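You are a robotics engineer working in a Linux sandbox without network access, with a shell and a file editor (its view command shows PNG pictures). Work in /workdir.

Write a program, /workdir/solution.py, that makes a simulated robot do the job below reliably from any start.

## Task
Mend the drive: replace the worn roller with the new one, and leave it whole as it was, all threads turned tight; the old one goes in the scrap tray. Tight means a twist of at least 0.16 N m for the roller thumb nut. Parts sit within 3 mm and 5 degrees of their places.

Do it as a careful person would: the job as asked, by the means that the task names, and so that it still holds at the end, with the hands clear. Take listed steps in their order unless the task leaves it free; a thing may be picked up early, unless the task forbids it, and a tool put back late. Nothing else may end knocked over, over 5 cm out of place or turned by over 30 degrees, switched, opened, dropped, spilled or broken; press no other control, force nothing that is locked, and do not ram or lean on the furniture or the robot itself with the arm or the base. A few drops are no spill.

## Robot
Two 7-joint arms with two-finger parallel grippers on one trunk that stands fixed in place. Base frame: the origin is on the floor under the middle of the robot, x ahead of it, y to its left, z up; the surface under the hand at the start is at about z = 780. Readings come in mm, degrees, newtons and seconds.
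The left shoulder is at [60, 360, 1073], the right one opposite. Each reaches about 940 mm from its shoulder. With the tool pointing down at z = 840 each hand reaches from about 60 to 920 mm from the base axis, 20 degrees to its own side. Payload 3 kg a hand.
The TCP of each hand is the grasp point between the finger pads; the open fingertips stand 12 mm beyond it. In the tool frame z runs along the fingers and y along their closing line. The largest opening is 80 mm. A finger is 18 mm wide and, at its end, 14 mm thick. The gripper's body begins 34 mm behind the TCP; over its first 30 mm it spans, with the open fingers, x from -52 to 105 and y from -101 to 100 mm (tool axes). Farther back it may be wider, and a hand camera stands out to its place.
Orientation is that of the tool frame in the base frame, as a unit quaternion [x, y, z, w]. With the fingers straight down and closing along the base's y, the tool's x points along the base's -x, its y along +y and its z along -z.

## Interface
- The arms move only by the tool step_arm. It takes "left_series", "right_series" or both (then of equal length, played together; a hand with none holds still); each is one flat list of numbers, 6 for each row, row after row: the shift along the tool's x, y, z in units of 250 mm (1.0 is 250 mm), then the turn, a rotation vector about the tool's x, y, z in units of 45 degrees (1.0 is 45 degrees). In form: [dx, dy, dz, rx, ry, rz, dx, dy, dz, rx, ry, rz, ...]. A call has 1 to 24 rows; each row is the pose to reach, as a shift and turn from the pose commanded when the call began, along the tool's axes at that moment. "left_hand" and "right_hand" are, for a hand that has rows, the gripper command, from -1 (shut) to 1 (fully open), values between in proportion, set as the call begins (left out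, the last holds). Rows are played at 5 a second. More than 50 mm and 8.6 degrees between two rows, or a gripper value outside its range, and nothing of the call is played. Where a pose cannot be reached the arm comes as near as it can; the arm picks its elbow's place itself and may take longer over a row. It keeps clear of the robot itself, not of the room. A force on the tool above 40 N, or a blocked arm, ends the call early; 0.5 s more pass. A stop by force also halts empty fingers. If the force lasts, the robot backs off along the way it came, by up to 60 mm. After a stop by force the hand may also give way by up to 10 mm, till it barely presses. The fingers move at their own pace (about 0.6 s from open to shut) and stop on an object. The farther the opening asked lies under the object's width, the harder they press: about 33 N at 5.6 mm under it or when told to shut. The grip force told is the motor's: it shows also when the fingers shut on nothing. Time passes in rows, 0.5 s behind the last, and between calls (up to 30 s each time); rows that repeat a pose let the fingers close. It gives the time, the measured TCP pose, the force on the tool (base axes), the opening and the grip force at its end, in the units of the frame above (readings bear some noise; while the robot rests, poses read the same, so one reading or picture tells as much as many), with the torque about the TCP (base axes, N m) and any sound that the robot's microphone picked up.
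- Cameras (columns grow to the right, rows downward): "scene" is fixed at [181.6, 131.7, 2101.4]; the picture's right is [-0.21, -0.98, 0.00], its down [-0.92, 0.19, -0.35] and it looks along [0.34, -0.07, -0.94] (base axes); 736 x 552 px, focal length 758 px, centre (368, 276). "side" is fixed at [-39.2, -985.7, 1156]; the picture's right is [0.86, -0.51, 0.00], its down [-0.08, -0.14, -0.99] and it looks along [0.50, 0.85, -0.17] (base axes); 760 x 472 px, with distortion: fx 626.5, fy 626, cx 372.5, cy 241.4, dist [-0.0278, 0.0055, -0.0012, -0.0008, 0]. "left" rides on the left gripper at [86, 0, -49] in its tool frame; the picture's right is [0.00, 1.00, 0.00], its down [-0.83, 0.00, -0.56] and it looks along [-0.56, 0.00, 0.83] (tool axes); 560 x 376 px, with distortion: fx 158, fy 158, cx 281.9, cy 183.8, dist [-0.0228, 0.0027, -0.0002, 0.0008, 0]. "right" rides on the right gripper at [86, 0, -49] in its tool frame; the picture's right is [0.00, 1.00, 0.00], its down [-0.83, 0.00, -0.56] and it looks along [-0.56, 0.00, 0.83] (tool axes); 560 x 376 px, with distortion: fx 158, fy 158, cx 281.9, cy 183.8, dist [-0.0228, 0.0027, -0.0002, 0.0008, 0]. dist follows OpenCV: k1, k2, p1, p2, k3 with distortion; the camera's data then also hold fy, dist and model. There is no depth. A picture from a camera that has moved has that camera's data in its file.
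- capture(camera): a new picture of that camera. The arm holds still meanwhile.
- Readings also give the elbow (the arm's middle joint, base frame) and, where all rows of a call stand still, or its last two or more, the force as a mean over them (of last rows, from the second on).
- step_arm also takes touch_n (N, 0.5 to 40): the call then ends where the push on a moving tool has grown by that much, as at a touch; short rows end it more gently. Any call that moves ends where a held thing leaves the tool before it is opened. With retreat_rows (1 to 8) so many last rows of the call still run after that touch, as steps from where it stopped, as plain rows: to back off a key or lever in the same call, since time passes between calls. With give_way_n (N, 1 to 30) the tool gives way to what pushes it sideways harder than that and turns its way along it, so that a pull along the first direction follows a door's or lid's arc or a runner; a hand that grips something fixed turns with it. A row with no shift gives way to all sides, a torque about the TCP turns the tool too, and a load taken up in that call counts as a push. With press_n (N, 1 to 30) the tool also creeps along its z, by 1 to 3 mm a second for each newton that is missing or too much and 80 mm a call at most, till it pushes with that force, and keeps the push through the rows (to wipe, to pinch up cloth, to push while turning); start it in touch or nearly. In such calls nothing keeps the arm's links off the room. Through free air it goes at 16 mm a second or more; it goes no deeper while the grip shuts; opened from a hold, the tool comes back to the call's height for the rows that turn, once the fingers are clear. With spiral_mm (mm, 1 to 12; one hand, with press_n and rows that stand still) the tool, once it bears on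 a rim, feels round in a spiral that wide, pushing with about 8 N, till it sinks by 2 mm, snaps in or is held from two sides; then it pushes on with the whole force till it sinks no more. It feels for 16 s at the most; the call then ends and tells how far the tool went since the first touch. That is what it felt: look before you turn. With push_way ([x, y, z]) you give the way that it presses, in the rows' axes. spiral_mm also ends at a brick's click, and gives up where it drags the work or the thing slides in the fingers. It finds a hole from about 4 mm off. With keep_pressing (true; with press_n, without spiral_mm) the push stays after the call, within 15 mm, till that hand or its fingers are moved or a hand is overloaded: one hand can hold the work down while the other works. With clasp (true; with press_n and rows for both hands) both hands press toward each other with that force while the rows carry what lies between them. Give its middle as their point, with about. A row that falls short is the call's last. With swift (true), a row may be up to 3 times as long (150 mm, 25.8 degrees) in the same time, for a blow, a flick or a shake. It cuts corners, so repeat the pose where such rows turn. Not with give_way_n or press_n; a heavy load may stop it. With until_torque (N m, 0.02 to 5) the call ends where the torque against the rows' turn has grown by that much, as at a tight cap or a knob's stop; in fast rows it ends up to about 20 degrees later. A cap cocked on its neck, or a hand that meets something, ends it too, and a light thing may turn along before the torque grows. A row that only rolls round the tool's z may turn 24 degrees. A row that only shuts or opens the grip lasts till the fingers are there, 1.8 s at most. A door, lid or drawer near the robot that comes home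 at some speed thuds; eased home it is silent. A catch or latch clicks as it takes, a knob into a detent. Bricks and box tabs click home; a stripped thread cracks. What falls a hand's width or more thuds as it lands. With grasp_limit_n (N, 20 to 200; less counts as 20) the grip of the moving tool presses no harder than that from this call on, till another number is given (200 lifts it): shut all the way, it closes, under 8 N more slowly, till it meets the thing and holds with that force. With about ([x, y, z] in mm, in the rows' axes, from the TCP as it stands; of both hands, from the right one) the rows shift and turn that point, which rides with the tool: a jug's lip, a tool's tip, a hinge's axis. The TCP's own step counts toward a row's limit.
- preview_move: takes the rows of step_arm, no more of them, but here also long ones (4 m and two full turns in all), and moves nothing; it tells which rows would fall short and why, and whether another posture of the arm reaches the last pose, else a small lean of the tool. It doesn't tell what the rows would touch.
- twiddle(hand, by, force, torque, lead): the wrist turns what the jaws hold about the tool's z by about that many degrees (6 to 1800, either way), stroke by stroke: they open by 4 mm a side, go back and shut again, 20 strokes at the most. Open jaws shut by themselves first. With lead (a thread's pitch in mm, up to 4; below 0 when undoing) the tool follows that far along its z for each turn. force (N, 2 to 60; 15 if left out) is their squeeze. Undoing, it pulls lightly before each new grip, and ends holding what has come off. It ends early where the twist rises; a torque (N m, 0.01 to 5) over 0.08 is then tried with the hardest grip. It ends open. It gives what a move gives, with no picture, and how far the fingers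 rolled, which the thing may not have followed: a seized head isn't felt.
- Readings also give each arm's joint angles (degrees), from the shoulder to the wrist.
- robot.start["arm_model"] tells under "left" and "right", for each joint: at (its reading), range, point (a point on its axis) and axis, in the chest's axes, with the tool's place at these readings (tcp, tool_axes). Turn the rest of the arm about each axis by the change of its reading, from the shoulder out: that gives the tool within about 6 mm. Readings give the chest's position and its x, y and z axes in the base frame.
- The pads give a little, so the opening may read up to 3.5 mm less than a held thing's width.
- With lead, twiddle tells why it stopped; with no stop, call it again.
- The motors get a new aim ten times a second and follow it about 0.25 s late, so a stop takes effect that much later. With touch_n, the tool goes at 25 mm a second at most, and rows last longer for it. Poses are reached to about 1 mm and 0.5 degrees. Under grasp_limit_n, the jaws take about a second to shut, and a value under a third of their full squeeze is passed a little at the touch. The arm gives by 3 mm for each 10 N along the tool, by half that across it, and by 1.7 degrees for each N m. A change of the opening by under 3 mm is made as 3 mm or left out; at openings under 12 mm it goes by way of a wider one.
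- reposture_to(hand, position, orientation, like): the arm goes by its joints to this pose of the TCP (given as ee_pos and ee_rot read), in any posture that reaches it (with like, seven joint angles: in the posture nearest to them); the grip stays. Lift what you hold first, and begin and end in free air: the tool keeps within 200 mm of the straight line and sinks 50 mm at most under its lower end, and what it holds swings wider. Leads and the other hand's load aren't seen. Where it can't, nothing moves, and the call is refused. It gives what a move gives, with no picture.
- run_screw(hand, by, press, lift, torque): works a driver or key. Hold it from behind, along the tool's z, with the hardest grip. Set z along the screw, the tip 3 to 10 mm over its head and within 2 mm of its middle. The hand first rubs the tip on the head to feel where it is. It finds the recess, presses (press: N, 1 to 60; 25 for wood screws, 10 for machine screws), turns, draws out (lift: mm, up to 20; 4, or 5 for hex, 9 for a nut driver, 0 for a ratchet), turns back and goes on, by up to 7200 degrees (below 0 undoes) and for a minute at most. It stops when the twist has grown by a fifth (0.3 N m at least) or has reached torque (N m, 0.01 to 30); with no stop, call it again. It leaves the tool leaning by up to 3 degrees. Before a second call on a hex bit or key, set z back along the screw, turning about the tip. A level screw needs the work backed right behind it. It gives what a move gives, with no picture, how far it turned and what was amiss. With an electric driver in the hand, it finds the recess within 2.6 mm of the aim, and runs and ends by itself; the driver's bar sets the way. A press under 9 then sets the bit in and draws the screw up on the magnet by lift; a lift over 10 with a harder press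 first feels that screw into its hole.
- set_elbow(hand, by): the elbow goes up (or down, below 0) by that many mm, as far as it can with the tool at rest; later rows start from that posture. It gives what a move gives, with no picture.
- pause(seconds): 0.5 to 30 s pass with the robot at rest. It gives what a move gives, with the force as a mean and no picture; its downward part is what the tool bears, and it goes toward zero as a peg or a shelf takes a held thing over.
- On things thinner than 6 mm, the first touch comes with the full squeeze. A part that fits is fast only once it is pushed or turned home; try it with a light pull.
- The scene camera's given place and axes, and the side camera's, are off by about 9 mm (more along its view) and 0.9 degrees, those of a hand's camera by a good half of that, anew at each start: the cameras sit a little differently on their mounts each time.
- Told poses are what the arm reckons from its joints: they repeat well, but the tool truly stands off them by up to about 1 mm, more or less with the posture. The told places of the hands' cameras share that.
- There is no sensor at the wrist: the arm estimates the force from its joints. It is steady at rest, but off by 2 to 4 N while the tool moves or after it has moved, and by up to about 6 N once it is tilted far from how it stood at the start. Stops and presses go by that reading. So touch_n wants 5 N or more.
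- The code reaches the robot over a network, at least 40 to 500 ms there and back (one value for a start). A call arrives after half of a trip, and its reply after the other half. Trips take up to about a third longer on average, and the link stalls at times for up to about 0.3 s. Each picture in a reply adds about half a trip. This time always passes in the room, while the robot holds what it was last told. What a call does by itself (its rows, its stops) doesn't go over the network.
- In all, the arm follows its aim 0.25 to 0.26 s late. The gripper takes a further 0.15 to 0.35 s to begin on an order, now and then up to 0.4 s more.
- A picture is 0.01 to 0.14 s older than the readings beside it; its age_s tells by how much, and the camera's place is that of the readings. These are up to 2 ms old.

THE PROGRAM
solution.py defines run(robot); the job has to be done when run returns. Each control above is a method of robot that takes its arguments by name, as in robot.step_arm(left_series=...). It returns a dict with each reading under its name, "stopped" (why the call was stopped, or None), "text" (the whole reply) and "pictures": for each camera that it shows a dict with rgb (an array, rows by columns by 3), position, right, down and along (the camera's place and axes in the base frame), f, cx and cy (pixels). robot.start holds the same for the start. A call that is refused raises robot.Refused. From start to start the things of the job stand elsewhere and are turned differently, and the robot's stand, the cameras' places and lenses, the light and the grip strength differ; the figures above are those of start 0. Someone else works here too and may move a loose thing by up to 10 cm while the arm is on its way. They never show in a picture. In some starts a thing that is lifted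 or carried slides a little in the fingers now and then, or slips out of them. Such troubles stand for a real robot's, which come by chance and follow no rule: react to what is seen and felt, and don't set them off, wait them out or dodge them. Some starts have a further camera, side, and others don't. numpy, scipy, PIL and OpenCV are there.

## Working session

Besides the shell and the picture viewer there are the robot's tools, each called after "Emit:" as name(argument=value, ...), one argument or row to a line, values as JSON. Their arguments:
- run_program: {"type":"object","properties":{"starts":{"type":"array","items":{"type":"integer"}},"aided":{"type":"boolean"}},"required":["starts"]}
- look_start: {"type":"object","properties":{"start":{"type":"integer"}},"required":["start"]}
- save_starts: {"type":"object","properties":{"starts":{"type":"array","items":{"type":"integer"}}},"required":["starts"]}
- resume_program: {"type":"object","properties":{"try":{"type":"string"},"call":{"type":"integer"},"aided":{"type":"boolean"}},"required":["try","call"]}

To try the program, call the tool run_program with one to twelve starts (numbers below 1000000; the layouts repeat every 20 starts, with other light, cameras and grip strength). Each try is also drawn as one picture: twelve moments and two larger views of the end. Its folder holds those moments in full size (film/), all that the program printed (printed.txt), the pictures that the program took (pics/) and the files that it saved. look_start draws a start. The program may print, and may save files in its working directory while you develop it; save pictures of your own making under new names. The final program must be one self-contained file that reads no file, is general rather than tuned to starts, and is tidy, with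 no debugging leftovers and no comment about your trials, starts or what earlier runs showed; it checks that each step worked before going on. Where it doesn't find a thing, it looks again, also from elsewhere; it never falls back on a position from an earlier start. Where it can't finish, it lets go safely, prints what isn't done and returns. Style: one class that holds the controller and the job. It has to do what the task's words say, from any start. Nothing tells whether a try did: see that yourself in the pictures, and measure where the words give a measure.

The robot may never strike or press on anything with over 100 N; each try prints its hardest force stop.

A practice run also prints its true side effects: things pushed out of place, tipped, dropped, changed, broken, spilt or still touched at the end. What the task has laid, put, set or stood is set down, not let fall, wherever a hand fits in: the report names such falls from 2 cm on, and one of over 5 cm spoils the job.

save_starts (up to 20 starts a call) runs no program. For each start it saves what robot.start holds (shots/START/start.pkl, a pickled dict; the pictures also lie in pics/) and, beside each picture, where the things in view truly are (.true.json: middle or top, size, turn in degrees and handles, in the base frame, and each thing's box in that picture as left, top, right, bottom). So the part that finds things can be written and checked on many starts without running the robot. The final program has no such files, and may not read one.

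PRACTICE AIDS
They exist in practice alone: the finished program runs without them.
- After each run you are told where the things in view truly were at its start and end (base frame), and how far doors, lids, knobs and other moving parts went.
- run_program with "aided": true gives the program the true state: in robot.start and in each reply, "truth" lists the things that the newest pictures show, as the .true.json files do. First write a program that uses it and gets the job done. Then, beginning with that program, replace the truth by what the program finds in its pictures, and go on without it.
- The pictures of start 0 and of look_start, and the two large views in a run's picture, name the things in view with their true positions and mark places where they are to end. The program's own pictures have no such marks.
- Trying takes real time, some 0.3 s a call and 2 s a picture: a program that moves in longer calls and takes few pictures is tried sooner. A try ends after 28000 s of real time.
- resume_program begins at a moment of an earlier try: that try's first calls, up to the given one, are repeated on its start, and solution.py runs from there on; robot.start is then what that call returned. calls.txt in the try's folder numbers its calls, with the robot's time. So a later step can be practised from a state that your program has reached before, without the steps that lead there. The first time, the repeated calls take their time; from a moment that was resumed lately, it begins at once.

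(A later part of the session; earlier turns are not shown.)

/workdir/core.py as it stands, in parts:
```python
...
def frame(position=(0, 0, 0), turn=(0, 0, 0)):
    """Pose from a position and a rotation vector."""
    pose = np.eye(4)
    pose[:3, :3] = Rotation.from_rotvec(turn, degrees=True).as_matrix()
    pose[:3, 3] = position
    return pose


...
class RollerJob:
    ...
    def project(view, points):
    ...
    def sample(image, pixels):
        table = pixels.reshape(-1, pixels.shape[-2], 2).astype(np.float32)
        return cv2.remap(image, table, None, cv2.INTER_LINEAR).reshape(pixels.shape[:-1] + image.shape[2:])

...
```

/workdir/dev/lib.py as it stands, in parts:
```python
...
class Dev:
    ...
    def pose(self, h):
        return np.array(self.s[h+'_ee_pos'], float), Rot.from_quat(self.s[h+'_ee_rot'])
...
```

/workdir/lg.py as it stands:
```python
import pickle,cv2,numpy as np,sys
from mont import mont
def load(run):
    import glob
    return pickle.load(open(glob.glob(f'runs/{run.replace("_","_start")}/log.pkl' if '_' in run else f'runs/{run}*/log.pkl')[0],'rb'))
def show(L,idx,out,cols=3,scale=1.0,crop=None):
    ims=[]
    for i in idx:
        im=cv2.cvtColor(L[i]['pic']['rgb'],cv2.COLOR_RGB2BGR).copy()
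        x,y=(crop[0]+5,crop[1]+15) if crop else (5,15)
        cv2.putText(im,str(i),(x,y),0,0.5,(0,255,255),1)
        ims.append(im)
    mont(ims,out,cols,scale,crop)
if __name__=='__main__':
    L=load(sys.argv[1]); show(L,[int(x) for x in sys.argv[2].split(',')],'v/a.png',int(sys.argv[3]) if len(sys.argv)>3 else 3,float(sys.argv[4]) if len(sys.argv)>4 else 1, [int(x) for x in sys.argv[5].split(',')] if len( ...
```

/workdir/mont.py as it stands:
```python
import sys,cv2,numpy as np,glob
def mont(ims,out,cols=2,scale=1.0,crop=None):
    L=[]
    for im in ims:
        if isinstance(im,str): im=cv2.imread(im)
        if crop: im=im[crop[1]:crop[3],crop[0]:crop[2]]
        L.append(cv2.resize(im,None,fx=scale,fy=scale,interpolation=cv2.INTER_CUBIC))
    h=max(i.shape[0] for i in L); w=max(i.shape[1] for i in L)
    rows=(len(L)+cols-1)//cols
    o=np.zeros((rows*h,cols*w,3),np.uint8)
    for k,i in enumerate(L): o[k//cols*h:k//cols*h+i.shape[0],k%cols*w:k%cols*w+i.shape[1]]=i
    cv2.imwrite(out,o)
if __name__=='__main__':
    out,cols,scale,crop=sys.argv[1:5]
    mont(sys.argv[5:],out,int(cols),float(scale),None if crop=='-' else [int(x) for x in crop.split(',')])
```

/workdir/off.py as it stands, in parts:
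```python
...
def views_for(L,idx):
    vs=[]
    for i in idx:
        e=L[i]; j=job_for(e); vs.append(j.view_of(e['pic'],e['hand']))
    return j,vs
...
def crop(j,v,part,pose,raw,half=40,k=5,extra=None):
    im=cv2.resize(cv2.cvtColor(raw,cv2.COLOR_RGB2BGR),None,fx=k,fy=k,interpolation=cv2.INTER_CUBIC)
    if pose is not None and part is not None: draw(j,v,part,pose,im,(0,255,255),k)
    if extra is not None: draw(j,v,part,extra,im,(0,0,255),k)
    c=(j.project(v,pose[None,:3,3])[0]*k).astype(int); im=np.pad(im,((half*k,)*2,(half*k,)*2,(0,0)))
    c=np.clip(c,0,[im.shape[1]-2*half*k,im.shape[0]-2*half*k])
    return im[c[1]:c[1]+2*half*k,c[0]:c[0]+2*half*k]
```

Emit:
run_program(
  starts=[4,13,16],
  aided=true,
)

```text
start 4: the program ran to its end; ended at 1311 s after 901 calls; force stops 7, the hardest at 47 N; side effects: drive spacer on the floor; drive keeper on the floor; picture: runs/012_start4/film.png
truly, at the start (base frame, mm): new roller middle [674.0, -209.0, 787.0], turned 169.0 degrees; roller spacer middle [701.0, 0.0, 848.0], turned -90.0 degrees; roller keeper middle [701.0, 0.0, 856.0], turned -90.0 degrees; roller thumb nut middle [701.0, 0.0, 869.0], turned -90.0 degrees; worn roller middle [701.0, 0.0, 837.0], turned -90.0 degrees; scrap tray top [690.0, 185.0, 784.0], turned -90.0 degrees; scrap tray middle [690.0, 185.0, 793.0], turned -90.0 degrees; cross screwdriver middle [680.0, 385.0, 795.0], turned -77.0 degrees
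truly, at the end (base frame, mm): 
truly, parts that move: circuit breaker lever turns from 0 (shut) to 50 (open) degrees: -0 at the start, -0 to -0 on the way, -0 at the end
   STOP t=481 right [721.4, -15.8, 893.1] 55.9 stopped in row 2 (right hand): the force on the tool passed its limit at 40 N (the readings are from after the
   STOP t=497 right [721.8, -12.7, 893.8] 55.9 stopped in row 3 (right hand): the force on the tool passed its limit at 47 N (the readings are from after the
   STOP t=512 right [720.6, -15.1, 890.3] 55.9 stopped in row 1 (right hand): the force on the tool passed its limit at 40 N (the readings are from after the
   STOP t=564 right [721.2, -13.9, 895.0] 55.5 stopped in row 2 (right hand): the force on the tool passed its limit at 46 N (the readings are from after the
gave up new roller not ready
   STOP t=882 left [816.0, 31.0, 848.9] 40.1 stopped in row 3 (left hand): the force on the tool passed its limit at 40 N (the readings are from after the 
   STOP t=902 left [815.8, 31.9, 851.1] 40.3 stopped in row 3 (left hand): the force on the tool passed its limit at 40 N (the readings are from after the 
   STOP t=920 left [815.1, 31.2, 850.8] 40.1 stopped in row 3 (left hand): the force on the tool passed its limit at 40 N (the readings are from after the 
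gave up spacer not ready
gave up keeper the keeper was not found
gave up thumb nut not ready

start 13: the program ran to its end; ended at 1429 s after 1080 calls; force stops 4, the hardest at 40 N; side effects: drive roller on the floor; drive spacer on the floor; picture: runs/012_start13/film.png
truly, at the start (base frame, mm): new roller middle [644.0, -149.0, 787.0], turned -93.0 degrees; roller keeper middle [551.0, 0.0, 856.0], turned -90.0 degrees; roller thumb nut middle [551.0, 0.0, 869.0], turned -90.0 degrees; worn roller middle [551.0, 0.0, 837.0], turned -90.0 degrees; scrap tray top [540.0, 185.0, 784.0], turned -90.0 degrees; scrap tray middle [540.0, 185.0, 793.0], turned -90.0 degrees; cross screwdriver middle [530.0, 385.0, 795.0], turned -77.0 degrees; insulating tape middle [724.0, 233.0, 789.0], turned -111.0 degrees; hook-up wire middle [778.0, -213.0, 781.0]; bit case middle [830.0, -395.0, 794.0], turned -85.0 degrees; pliers middle [759.0, 421.0, 788.0], turned -108.0 degrees
truly, at the end (base frame, mm): new roller middle [-1836.0, 2651.0, 7.0], turned -70.0 degrees; roller keeper middle [551.0, -1.0, 855.0], turned -90.0 degrees; roller thumb nut middle [810.0, -48.0, 788.0], turned -93.0 degrees; worn roller middle [540.0, 186.0, 791.0], turned -89.0 degrees; scrap tray top [542.0, 187.0, 784.0], turned -89.0 degrees; bit case middle [830.0, -395.0, 794.0], turned -85.0 degrees; circuit breaker middle [1000.0, -400.0, 812.0], turned -10.0 degrees; hook-up wire middle [778.0, -213.0, 781.0]; cross screwdriver middle [530.0, 385.0, 795.0], turned -77.0 degrees; heat sink middle [990.0, -240.0, 798.0], turned -90.0 degrees; scrap tray middle [542.0, 187.0, 793.0], turned -89.0 degrees; pliers middle [759.0, 421.0, 788.0], turned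 -108.0 degrees
truly, parts that move: circuit breaker lever turns from 0 (shut) to 50 (open) degrees: -0 at the start, -0 to -0 on the way, -0 at the end; earth clamp jaw turns from 0 (shut) to 17 (open) degrees: -0 at the start, -0 to -0 on the way, -0 at the end
gave up new roller the new roller was not found
   STOP t=627 right [527.2, -28.2, 863.4] 39.9 stopped in row 2 (right hand): the force on the tool passed its limit at 40 N (the readings are from after the
gave up spacer the spacer was not found
   STOP t=917 right [610.4, 150.4, 818.3] 46.2 stopped in row 4 (right hand): the force on the tool passed its limit at 40 N (the readings are from after the
   STOP t=1021 right [563.3, -23.5, 875.5] 45.9 stopped in row 2 (right hand): the force on the tool passed its limit at 40 N (the readings are from after the
   STOP t=1034 right [544.9, -19.9, 884.7] 45.9 stopped in row 2 (right hand): the force on the tool passed its limit at 40 N (the readings are from after the
gave up thumb nut not ready

start 16: the program ran to its end; ended at 988 s after 640 calls; force stops 5, the hardest at 45 N; side effects: drive keeper on the floor; picture: runs/012_start16/film.png
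truly, at the start (base frame, mm): new roller middle [662.0, -70.0, 787.0], turned -78.0 degrees; roller spacer middle [601.0, 100.0, 848.0], turned -90.0 degrees; roller keeper middle [601.0, 100.0, 856.0], turned -90.0 degrees; roller thumb nut middle [601.0, 100.0, 869.0], turned -90.0 degrees; worn roller middle [601.0, 100.0, 837.0], turned -90.0 degrees; scrap tray top [590.0, 285.0, 784.0], turned -90.0 degrees; scrap tray middle [590.0, 285.0, 793.0], turned -90.0 degrees; cross screwdriver middle [580.0, 485.0, 795.0], turned -77.0 degrees; hook-up wire middle [828.0, -113.0, 781.0]; insulating tape middle [774.0, 333.0, 789.0], turned -111.0 degrees
truly, at the end (base frame, mm): new roller middle [227.0, -25.0, 53.0], turned -24.0 degrees; roller spacer middle [607.0, 78.0, 832.0], turned 66.0 degrees; roller keeper middle [493.0, 152.0, 4.0], turned 120.0 degrees; roller thumb nut middle [624.0, 124.0, 842.0], turned -59.0 degrees; worn roller middle [589.0, 285.0, 791.0], turned -89.0 degrees; scrap tray top [591.0, 285.0, 784.0], turned -90.0 degrees; scrap tray middle [591.0, 285.0, 793.0], turned -90.0 degrees; insulating tape middle [774.0, 333.0, 789.0], turned -111.0 degrees; cross screwdriver middle [580.0, 485.0, 795.0], turned -77.0 degrees; hook-up wire middle [828.0, -113.0, 781.0]; drive leaflet middle [1038.0, 146.0, 913.0], turned -89.0 degrees
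truly, parts that move: circuit breaker lever turns from 0 (shut) to 50 (open) degrees: -0 at the start, -0 to -0 on the way, -0 at the end; earth clamp jaw turns from 0 (shut) to 17 (open) degrees: -0 at the start, -0 to -0 on the way, -0 at the end
gave up new roller the new roller was not found
   STOP t=582 right [607.2, 75.7, 885.1] 40.2 stopped in row 2 (right hand): the force on the tool passed its limit at 40 N (the readings are from after the
   STOP t=595 right [605.0, 76.0, 874.2] 40.2 stopped in row 2 (right hand): the force on the tool passed its limit at 40 N (the readings are from after the
   STOP t=608 right [609.0, 76.2, 884.7] 39.8 stopped in row 2 (right hand): the force on the tool passed its limit at 45 N (the readings are from after the
   STOP t=621 right [606.7, 75.8, 882.6] 39.8 stopped in row 2 (right hand): the force on the tool passed its limit at 40 N (the readings are from after the
gave up spacer not ready
   STOP t=719 right [637.7, 80.0, 887.4] 45.6 stopped in row 2 (right hand): the force on the tool passed its limit at 40 N (the readings are from after the
gave up keeper the keeper was not found
gave up thumb nut not ready
```

```bash
cd /workdir; for s in 4 13 16; do echo == $s; grep -E "touch|press|r calibrated.*w0" runs/012_start$s/notes.txt | cut -c1-130; grep -E "DROP|LANDED|RECOVERED|GAVEUP" runs/012_start$s/notes.txt | sed -E 's/\| tcp.*//; s/LANDED ([a-z ]+) \[.*q0.00/LANDED \1/' | cut -c1-120 | paste -sd' ' | sed -E 's/ +[0-9]+ #[0-9]+ [rl] DROP/\nDROP/g; s/ +/ /g'; done
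```

```text
== 4
  33 #7 r touch [0.0, -2.1, 2.2] | tcp [701.0, -0.8, 889.7] w0.0
  35 #7 r press [-1.6, -3.0, 7.2] | tcp [701.1, -0.8, 889.7] w0.0
  35 #7 r calibrated keeper [701.1  -0.8 856.7] h0.2 t0.0 q0.80 | true [701   0 856] -90.0 0 | tcp [701.6, -1.7, 902.7] w0.0 mount

DROP at [ 12. -10. 122.] 469 #54 r LANDED new roller | true [720 -19 844] -60.0 152 567 #76 r GAVEUP not ready
DROP at [ 16. -70. 122.] 590 #81 r LANDED spacer | true [ 616 -228 784] 168.0 0 599 #85 r RECOVERED
DROP at [ -5. -7. 122.] 622 #90 r LANDED spacer | true [-213 -311 4] -5.0 0 944 #152 l GAVEUP not ready
DROP at [ -3. -10. 122.] 978 #157 r LANDED keeper | true [ 745 -261 784] -90.0 0 1095 #185 l GAVEUP the keeper was not found
DROP at [-36. -22. 122.] 1125 #190 r LANDED thumb nut | true [ 717 -164 788] -42.0 0 1311 #236 l GAVEUP not ready 
== 13
  33 #7 r touch [0.5, 0.3, 1.3] | tcp [551.6, -1.1, 889.4] w0.0
  34 #7 r press [-1.2, -1.1, 7.2] | tcp [551.6, -1.0, 889.3] w0.0
  35 #7 r calibrated keeper [551.   -0.7 856.3] h0.1 t0.0 q0.82 | true [551   0 856] -90.0 0 | tcp [550.4, -0.3, 904.0] w0.0 mount

DROP at [ 51. -63. 122.] 468 #54 r LANDED new roller | true [ 634 -245 787] -173.0 180 490 #62 r RECOVERED
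DROP at [-24. -28. 122.] 513 #67 r LANDED new roller | true [-1836 2651 7] -70.0 0 560 #83 r GAVEUP the new roller was not found
DROP at [-60. -56. 122.] 585 #88 r LANDED spacer | true [447 -56 784] -90.0 0 594 #92 r RECOVERED
DROP at [ -7. -8. 122.] 616 #97 r LANDED spacer | true [527 -27 832] -12.0 0 662 #107 r RECOVERED
DROP at [-58. -52. 122.] 687 #112 r LANDED spacer | true [ 535 -151 784] 63.0 0 823 #156 l GAVEUP the spacer was not found
DROP at [ 14. -42. 122.] 856 #161 r LANDED keeper | true [ 603 -144 784] -34.0 0 865 #165 r RECOVERED
DROP at [ 16. -36. 122.] 894 #170 r LANDED keeper | true [612 131 787] -85.0 3 980 #186 r RECOVERED
DROP at [ 18. -32. 122.] 1004 #191 r LANDED keeper | true [528 -18 834] -7.0 13 1072 #206 r RECOVERED
DROP at [ -1. -14. 122.] 1098 #211 r LANDED keeper | true [578 46 855] 97.0 11 1147 #220 r RECOVERED
DROP at [ 26. -49. 122.] 1203 #232 r LANDED thumb nut | true [810 -48 788] -93.0 180 1429 #288 r GAVEUP not ready 
== 16
  33 #7 r touch [0.3, 0.7, -0.7] | tcp [600.3, 100.4, 889.5] w0.0
  34 #7 r press [-1.2, -0.5, 4.2] | tcp [600.3, 100.5, 889.4] w0.0
  35 #7 r calibrated keeper [600.6 100.2 856.4] h0.2 t0.0 q0.79 | true [601 100 856] -90.0 0 | tcp [600.6, 99.6, 903.6] w0.0 mount

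DROP at [-19. -31. 122.] 482 #54 r LANDED new roller | true [227 -25 53] -24.0 180 543 #70 l GAVEUP the new roller was not found
DROP at [ 3. -19. 122.] 572 #75 r LANDED spacer | true [598 -52 784] -30.0 0 655 #95 r GAVEUP not ready
DROP at [ 10. -16. 122.] 681 #100 r LANDED keeper | true [599 90 850] 151.0 84 824 #131 l GAVEUP the keeper was not found
DROP at [ 19. -37. 122.] 853 #136 r LANDED thumb nut | true [624 124 842] -59.0 48 988 #162 r GAVEUP not ready 
```

```bash
cd /workdir && f() { awk -v a=$2 -v b=$3 '($1>=a && $1<=b) || (/STOP/ && substr($2,3)+0>=a && substr($2,3)+0<=b)' runs/012_start$1/notes.txt | sed -E 's/ \| tcp.*//; s/ +/ /g; s/stopped in row.*: the/the/' | cut -c1-125; }; echo A; f 4 469 515; echo B; f 4 1125 1200; echo C; f 13 1203 1290; echo D; f 16 572 600; echo E; f 16 681 740; echo F; f 16 853 900;
```

```text
A
 469 #54 r LANDED new roller [714. -10.8 894.8] h34.7 t0.6 q0.00 | true [720 -19 844] -60.0 152
 473 #56 r seen new roller [722.4 -17.6 843.7] h-0.0 t15.9 q0.49 | true [720 -19 844] -60.0 152
 476 #57 r plan new roller [721.5 -15.6 851.4] h60.0 t15.9 q56.00 | true [720 -19 844] -60.0 152
 STOP t=481 right [721.4, -15.8, 893.1] 55.9 the force on the tool passed its limit at 40 N (the readings are from after the
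 489 #59 r seen new roller [721.8 -18.6 844. ] h0.6 t20.8 q0.56 | true [720 -19 844] -60.0 152
 492 #60 r plan new roller [721.2 -15.4 852.7] h32.0 t19.6 q56.00 | true [720 -19 844] -60.0 152
 496 #61 r hover new roller [721.2 -18.6 844. ] h1.2 t20.9 q0.64 | true [720 -19 844] -60.0 152
 STOP t=497 right [721.8, -12.7, 893.8] 55.9 the force on the tool passed its limit at 47 N (the readings are from after the
 504 #63 r seen new roller [720.6 -20.1 843.9] h2.0 t26.8 q0.71 | true [720 -19 844] -60.0 152
 507 #64 r plan new roller [721.1 -14.8 854.5] h64.3 t10.2 q56.00 | true [720 -19 844] -60.0 152
 STOP t=512 right [720.6, -15.1, 890.3] 55.9 the force on the tool passed its limit at 40 N (the readings are from after the
B
1125 #190 r LANDED thumb nut [665.4 -23.7 896.8] h-34.7 t0.4 q0.00 | true [ 717 -164 788] -42.0 0
1130 #192 r seen thumb nut [664.5 -30.2 895.5] h-27.7 t68.2 q0.29 | true [ 717 -164 788] -42.0 0
1137 #194 r seen thumb nut [731.2 18.3 838.5] h-2.6 t8.4 q0.30 | true [ 717 -164 788] -42.0 0
1144 #196 r far thumb nut [687.2 181.9 795.9] h-0.0 t17.4 q0.47 | true [ 717 -164 788] -42.0 0
1154 #198 l seen thumb nut [740.4 67.2 836.1] h24.2 t40.6 q0.38 | true [ 717 -164 788] -42.0 0
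1160 #200 l seen thumb nut [848.5 210.6 791.8] h2.1 t33.3 q0.52 | true [ 717 -164 788] -42.0 0
1165 #202 l seen thumb nut [855.2 234.6 788.5] h6.2 t50.4 q0.44 | true [ 717 -164 788] -42.0 0
1170 #203 l plan thumb nut [855.2 234.8 791.5] h-2.1 t3.6 q48.00 | true [ 717 -164 788] -42.0 0
1176 #204 l hover thumb nut [855.2 235. 788. ] h6.6 t51.1 q0.67 | true [ 717 -164 788] -42.0 0
1176 #204 l moved thumb nut [855.2 235. 788. ] h6.6 t51.1 q0.15 | true [ 717 -164 788] -42.0 0
1183 #206 l seen thumb nut [854.3 232.7 789.2] h5.8 t52.3 q0.46 | true [ 717 -164 788] -42.0 0
1188 #207 l plan thumb nut [854.3 232.9 792.2] h-1.8 t4.9 q48.00 | true [ 717 -164 788] -42.0 0
1192 #208 l hover thumb nut [854. 232. 790.2] h5.8 t52.0 q0.53 | true [ 717 -164 788] -42.0 0
1192 #208 l moved thumb nut [854. 232. 790.2] h5.8 t52.0 q0.03 | true [ 717 -164 788] -42.0 0
1199 #210 l seen thumb nut [854.4 233.1 790.4] h6.1 t48.9 q0.48 | true [ 717 -164 788] -42.0 0
C
1203 #232 r LANDED thumb nut [577.2 -48.8 895.9] h7.7 t0.2 q0.00 | true [810 -48 788] -93.0 180
1207 #234 r seen thumb nut [592. -67.7 820.5] h57.0 t78.5 q0.47 | true [810 -48 788] -93.0 180
1211 #235 r plan thumb nut [593.6 -67.8 823. ] h83.4 t33.2 q48.00 | true [810 -48 788] -93.0 180
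1218 #236 r hover thumb nut [590. -67.8 820.4] h57.7 t78.5 q0.33 | true [810 -48 788] -93.0 180
1228 #238 r seen thumb nut [595.5 -66.1 823.4] h123.6 t88.6 q0.39 | true [810 -48 788] -93.0 180
1235 #240 r seen thumb nut [642.1 -6.6 800.8] h7.6 t41.2 q0.36 | true [810 -48 788] -93.0 180
1240 #242 r seen thumb nut [595.7 -69.3 819.2] h149.0 t83.3 q0.39 | true [810 -48 788] -93.0 180
1247 #244 r seen thumb nut [590. 63.5 812.5] h8.3 t41.5 q0.34 | true [810 -48 788] -93.0 180
1255 #246 r far thumb nut [589.1 -65.8 830.2] h-0.0 t0.0 q0.31 | true [810 -48 788] -93.0 180
1259 #248 r seen thumb nut [594.6 -66.2 824. ] h115.3 t89.9 q0.40 | true [810 -48 788] -93.0 180
1259 #248 r far thumb nut [590.6 39.2 834. ] h-0.0 t9.8 q0.21 | true [810 -48 788] -93.0 180
1265 #250 r seen thumb nut [525.6 -14.6 852.3] h-34.8 t87.6 q0.33 | true [810 -48 788] -93.0 180
1272 #252 r far thumb nut [ 765.8 -467.6 797.1] h-0.0 t0.0 q0.26 | true [810 -48 788] -93.0 180
1276 #254 r seen thumb nut [ 722.4 -483. 803.5] h25.8 t80.5 q0.39 | true [810 -48 788] -93.0 180
1281 #256 r seen thumb nut [ 751.6 -484.6 789.9] h-177.8 t85.3 q0.67 | true [810 -48 788] -93.0 180
1286 #257 r plan thumb nut [ 751.5 -484.6 792.9] h89.9 t2.5 q48.00 | true [810 -48 788] -93.0 180
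D
 572 #75 r LANDED spacer [602.6 81.3 892.4] h26.4 t0.5 q0.00 | true [598 -52 784] -30.0 0
 576 #77 r seen spacer [607.2 75.7 830.8] h-0.0 t0.0 q0.78 | true [598 -52 784] -30.0 0
 579 #78 r plan spacer [607.2 75.7 839.5] h10.0 t0.0 q40.00 | true [598 -52 784] -30.0 0
 STOP t=582 right [607.2, 75.7, 885.1] 40.2 the force on the tool passed its limit at 40 N (the readings are from after the
 588 #80 r seen spacer [605.7 75.9 833.1] h0.0 t1.0 q0.92 | true [598 -52 784] -30.0 0
 591 #81 r plan spacer [605.8 75.7 844.3] h40.1 t15.9 q40.00 | true [598 -52 784] -30.0 0
 STOP t=595 right [605.0, 76.0, 874.2] 40.2 the force on the tool passed its limit at 40 N (the readings are from after the
E
 681 #100 r LANDED keeper [612. 84.8 894.1] h-68.5 t0.3 q0.00 | true [599 90 850] 151.0 84
 685 #102 r seen keeper [598.3 90.1 851.1] h70.8 t83.5 q0.71 | true [599 90 850] 151.0 84
 692 #103 r plan keeper [632.6 69.8 858.6] h28.6 t77.7 q46.00 | true [599 90 850] 151.0 84
 697 #104 r hover keeper [598.2 90.2 851. ] h70.6 t83.4 q0.41 | true [594 90 849] 173.0 80
 707 #106 r seen keeper [592.9 90.5 850. ] h93.3 t79.9 q0.67 | true [594 90 849] 173.0 80
 713 #107 r plan keeper [631.8 84.1 858.6] h41.7 t74.4 q46.00 | true [594 90 849] 173.0 80
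 STOP t=719 right [637.7, 80.0, 887.4] 45.6 the force on the tool passed its limit at 40 N (the readings are from after the
 727 #109 r seen keeper [600.8 94.7 847.8] h35.4 t66.8 q0.03 | true [493 152 4] 120.0 180
 734 #111 r seen keeper [591. 85.3 838.6] h26.4 t54.6 q0.02 | true [493 152 4] 120.0 180
F
 853 #136 r LANDED thumb nut [620.6 62.8 896.7] h25.2 t0.3 q0.00 | true [624 124 842] -59.0 48
 857 #138 r seen thumb nut [623.5 124. 843.1] h-0.9 t49.6 q0.47 | true [624 124 842] -59.0 48
 864 #140 r seen thumb nut [623.4 123.8 843. ] h-18.9 t47.5 q0.63 | true [624 124 842] -59.0 48
 868 #141 r plan thumb nut [624.2 123.9 845.9] h-82.4 t15.3 q48.00 | true [624 124 842] -59.0 48
 874 #142 r hover thumb nut [623.4 123.7 842.6] h-19.6 t47.6 q0.73 | true [624 124 842] -59.0 48
 886 #144 r seen thumb nut [623.7 123.8 842.4] h-19.0 t47.2 q0.63 | true [624 124 842] -59.0 48
 888 #145 r plan thumb nut [624.5 123.9 845.3] h-82.6 t15.5 q48.00 | true [624 124 842] -59.0 48
 894 #146 r hover thumb nut [623.5 123.8 843. ] h-19.6 t47.9 q0.72 | true [624 124 842] -59.0 48
```

```bash
cd /workdir && python - <<'EOF'
import lg,cv2
from mont import mont
ims=[]
for run,idx in (('012_4',[55,56]),('012_13',[98,99,192,193,212,213]),('012_16',[76,77,101,102,137,138])):
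    L=lg.load(run)
    for i in idx:
        im=cv2.cvtColor(L[i]['pic']['rgb'],cv2.COLOR_RGB2BGR)[0:280,130:430].copy(); cv2.putText(im,run[4:]+'/'+str(i),(5,15),0,0.5,(0,255,255),1); ims.append(im)
mont(ims,'v/a.png',5,1.25)
EOF
```

```text
(no output)
```

View /workdir/v/a.png

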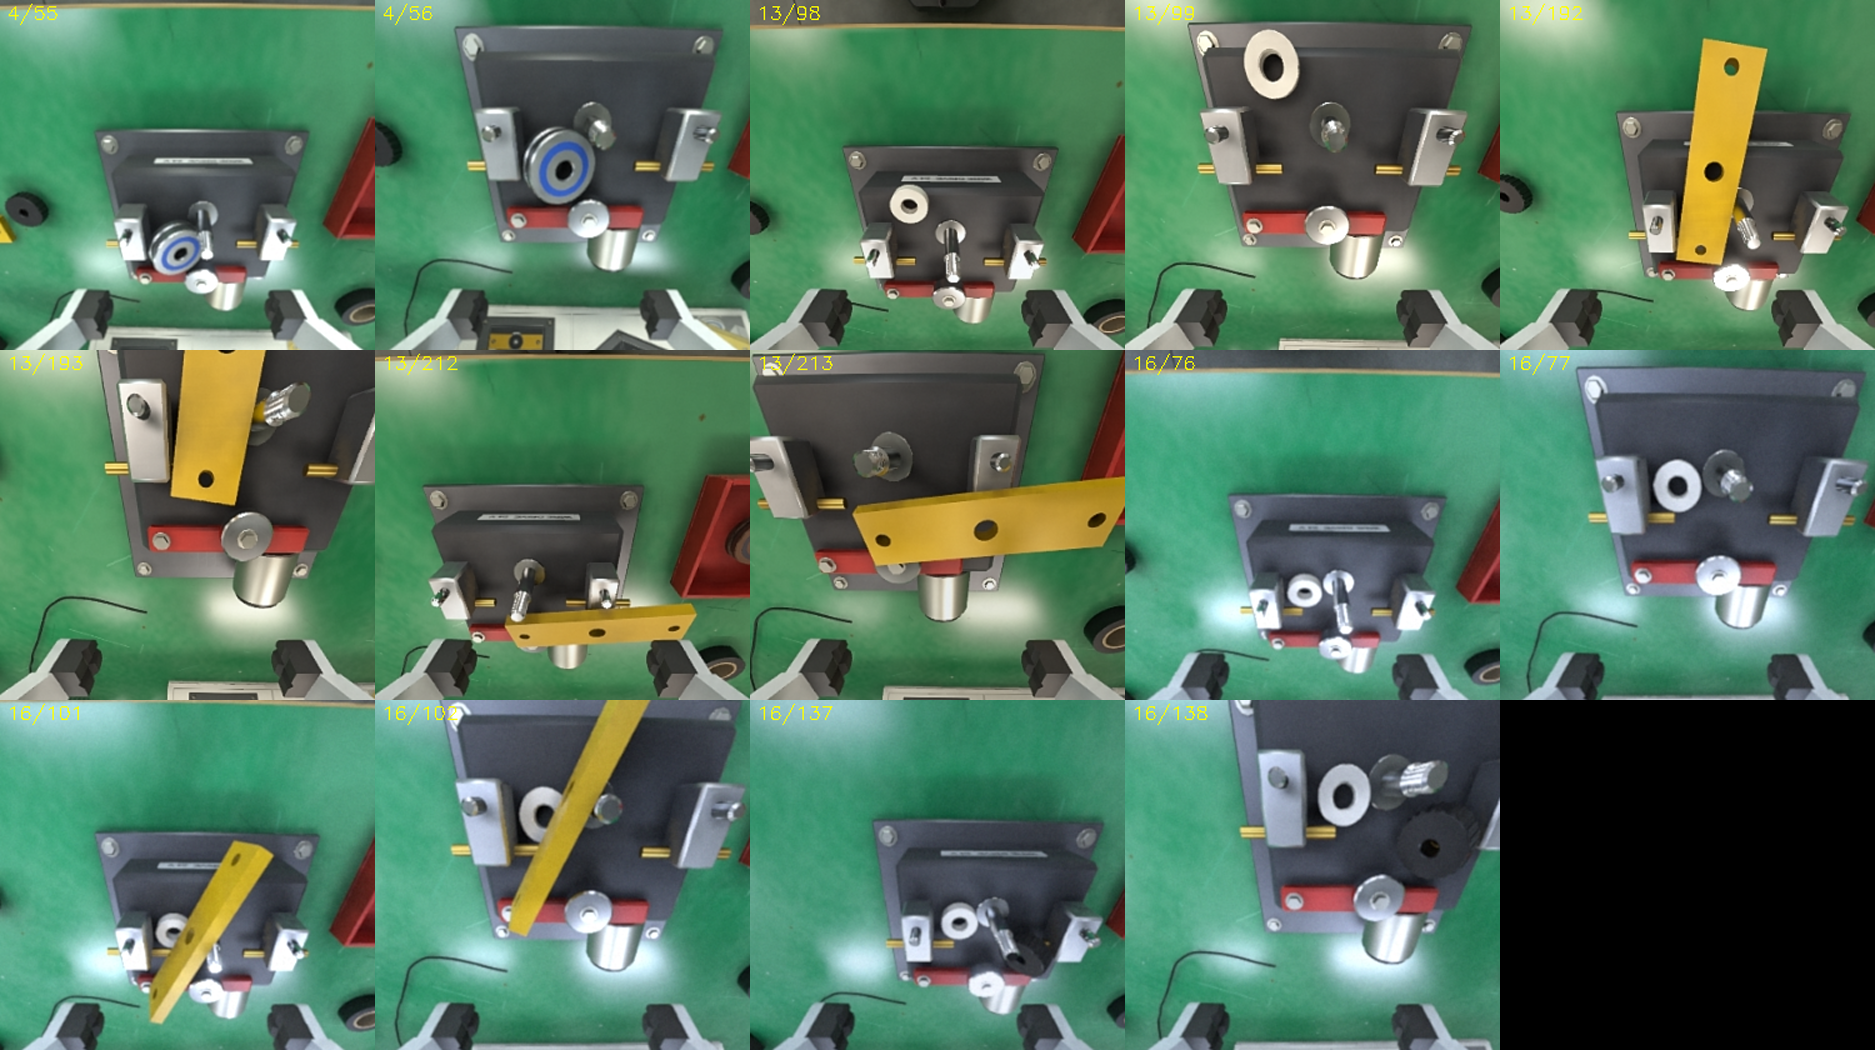

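```bash
cd /workdir && cat > t7.py <<'EOF'
from off import *
from mont import mont
L=lg.load('012_13'); ims=[]
c=np.array([810,-48,788.5]); best=[]
for i in range(232,len(L)):
    j,vs=views_for(L,[i]); v=vs[0]; px=j.project(v,c[None])
    if j.sample(v.open,px[None])[0,0]>.9 and (c-v.pose[:3,3])@v.pose[:3,2]>0: best.append((np.linalg.norm(v.pose[:3,3]-c),i))
best.sort(); print(best[:4])
for d,i in best[:3]:
    j,vs=views_for(L,[i]); ims.append(crop(j,vs[0],None,frame(c),L[i]['pic']['rgb'],22,8))
L=lg.load('012_16')
for i in (141,142,146):
    j,vs=views_for(L,[i]); ims.append(crop(j,vs[0],None,frame([624,124,842]),L[i]['pic']['rgb'],44,4))
ims=[np.clip((im/255.)**.55*255,0,255).astype(np.uint8) for im in ims]
mont(ims,'v/a.png',3)
EOF
python t7.py
```

```text
[(np.float64(235.84362580694187), 242), (np.float64(243.81315576973486), 241), (np.float64(270.4322841746512), 244), (np.float64(273.70105653994494), 240)]
```

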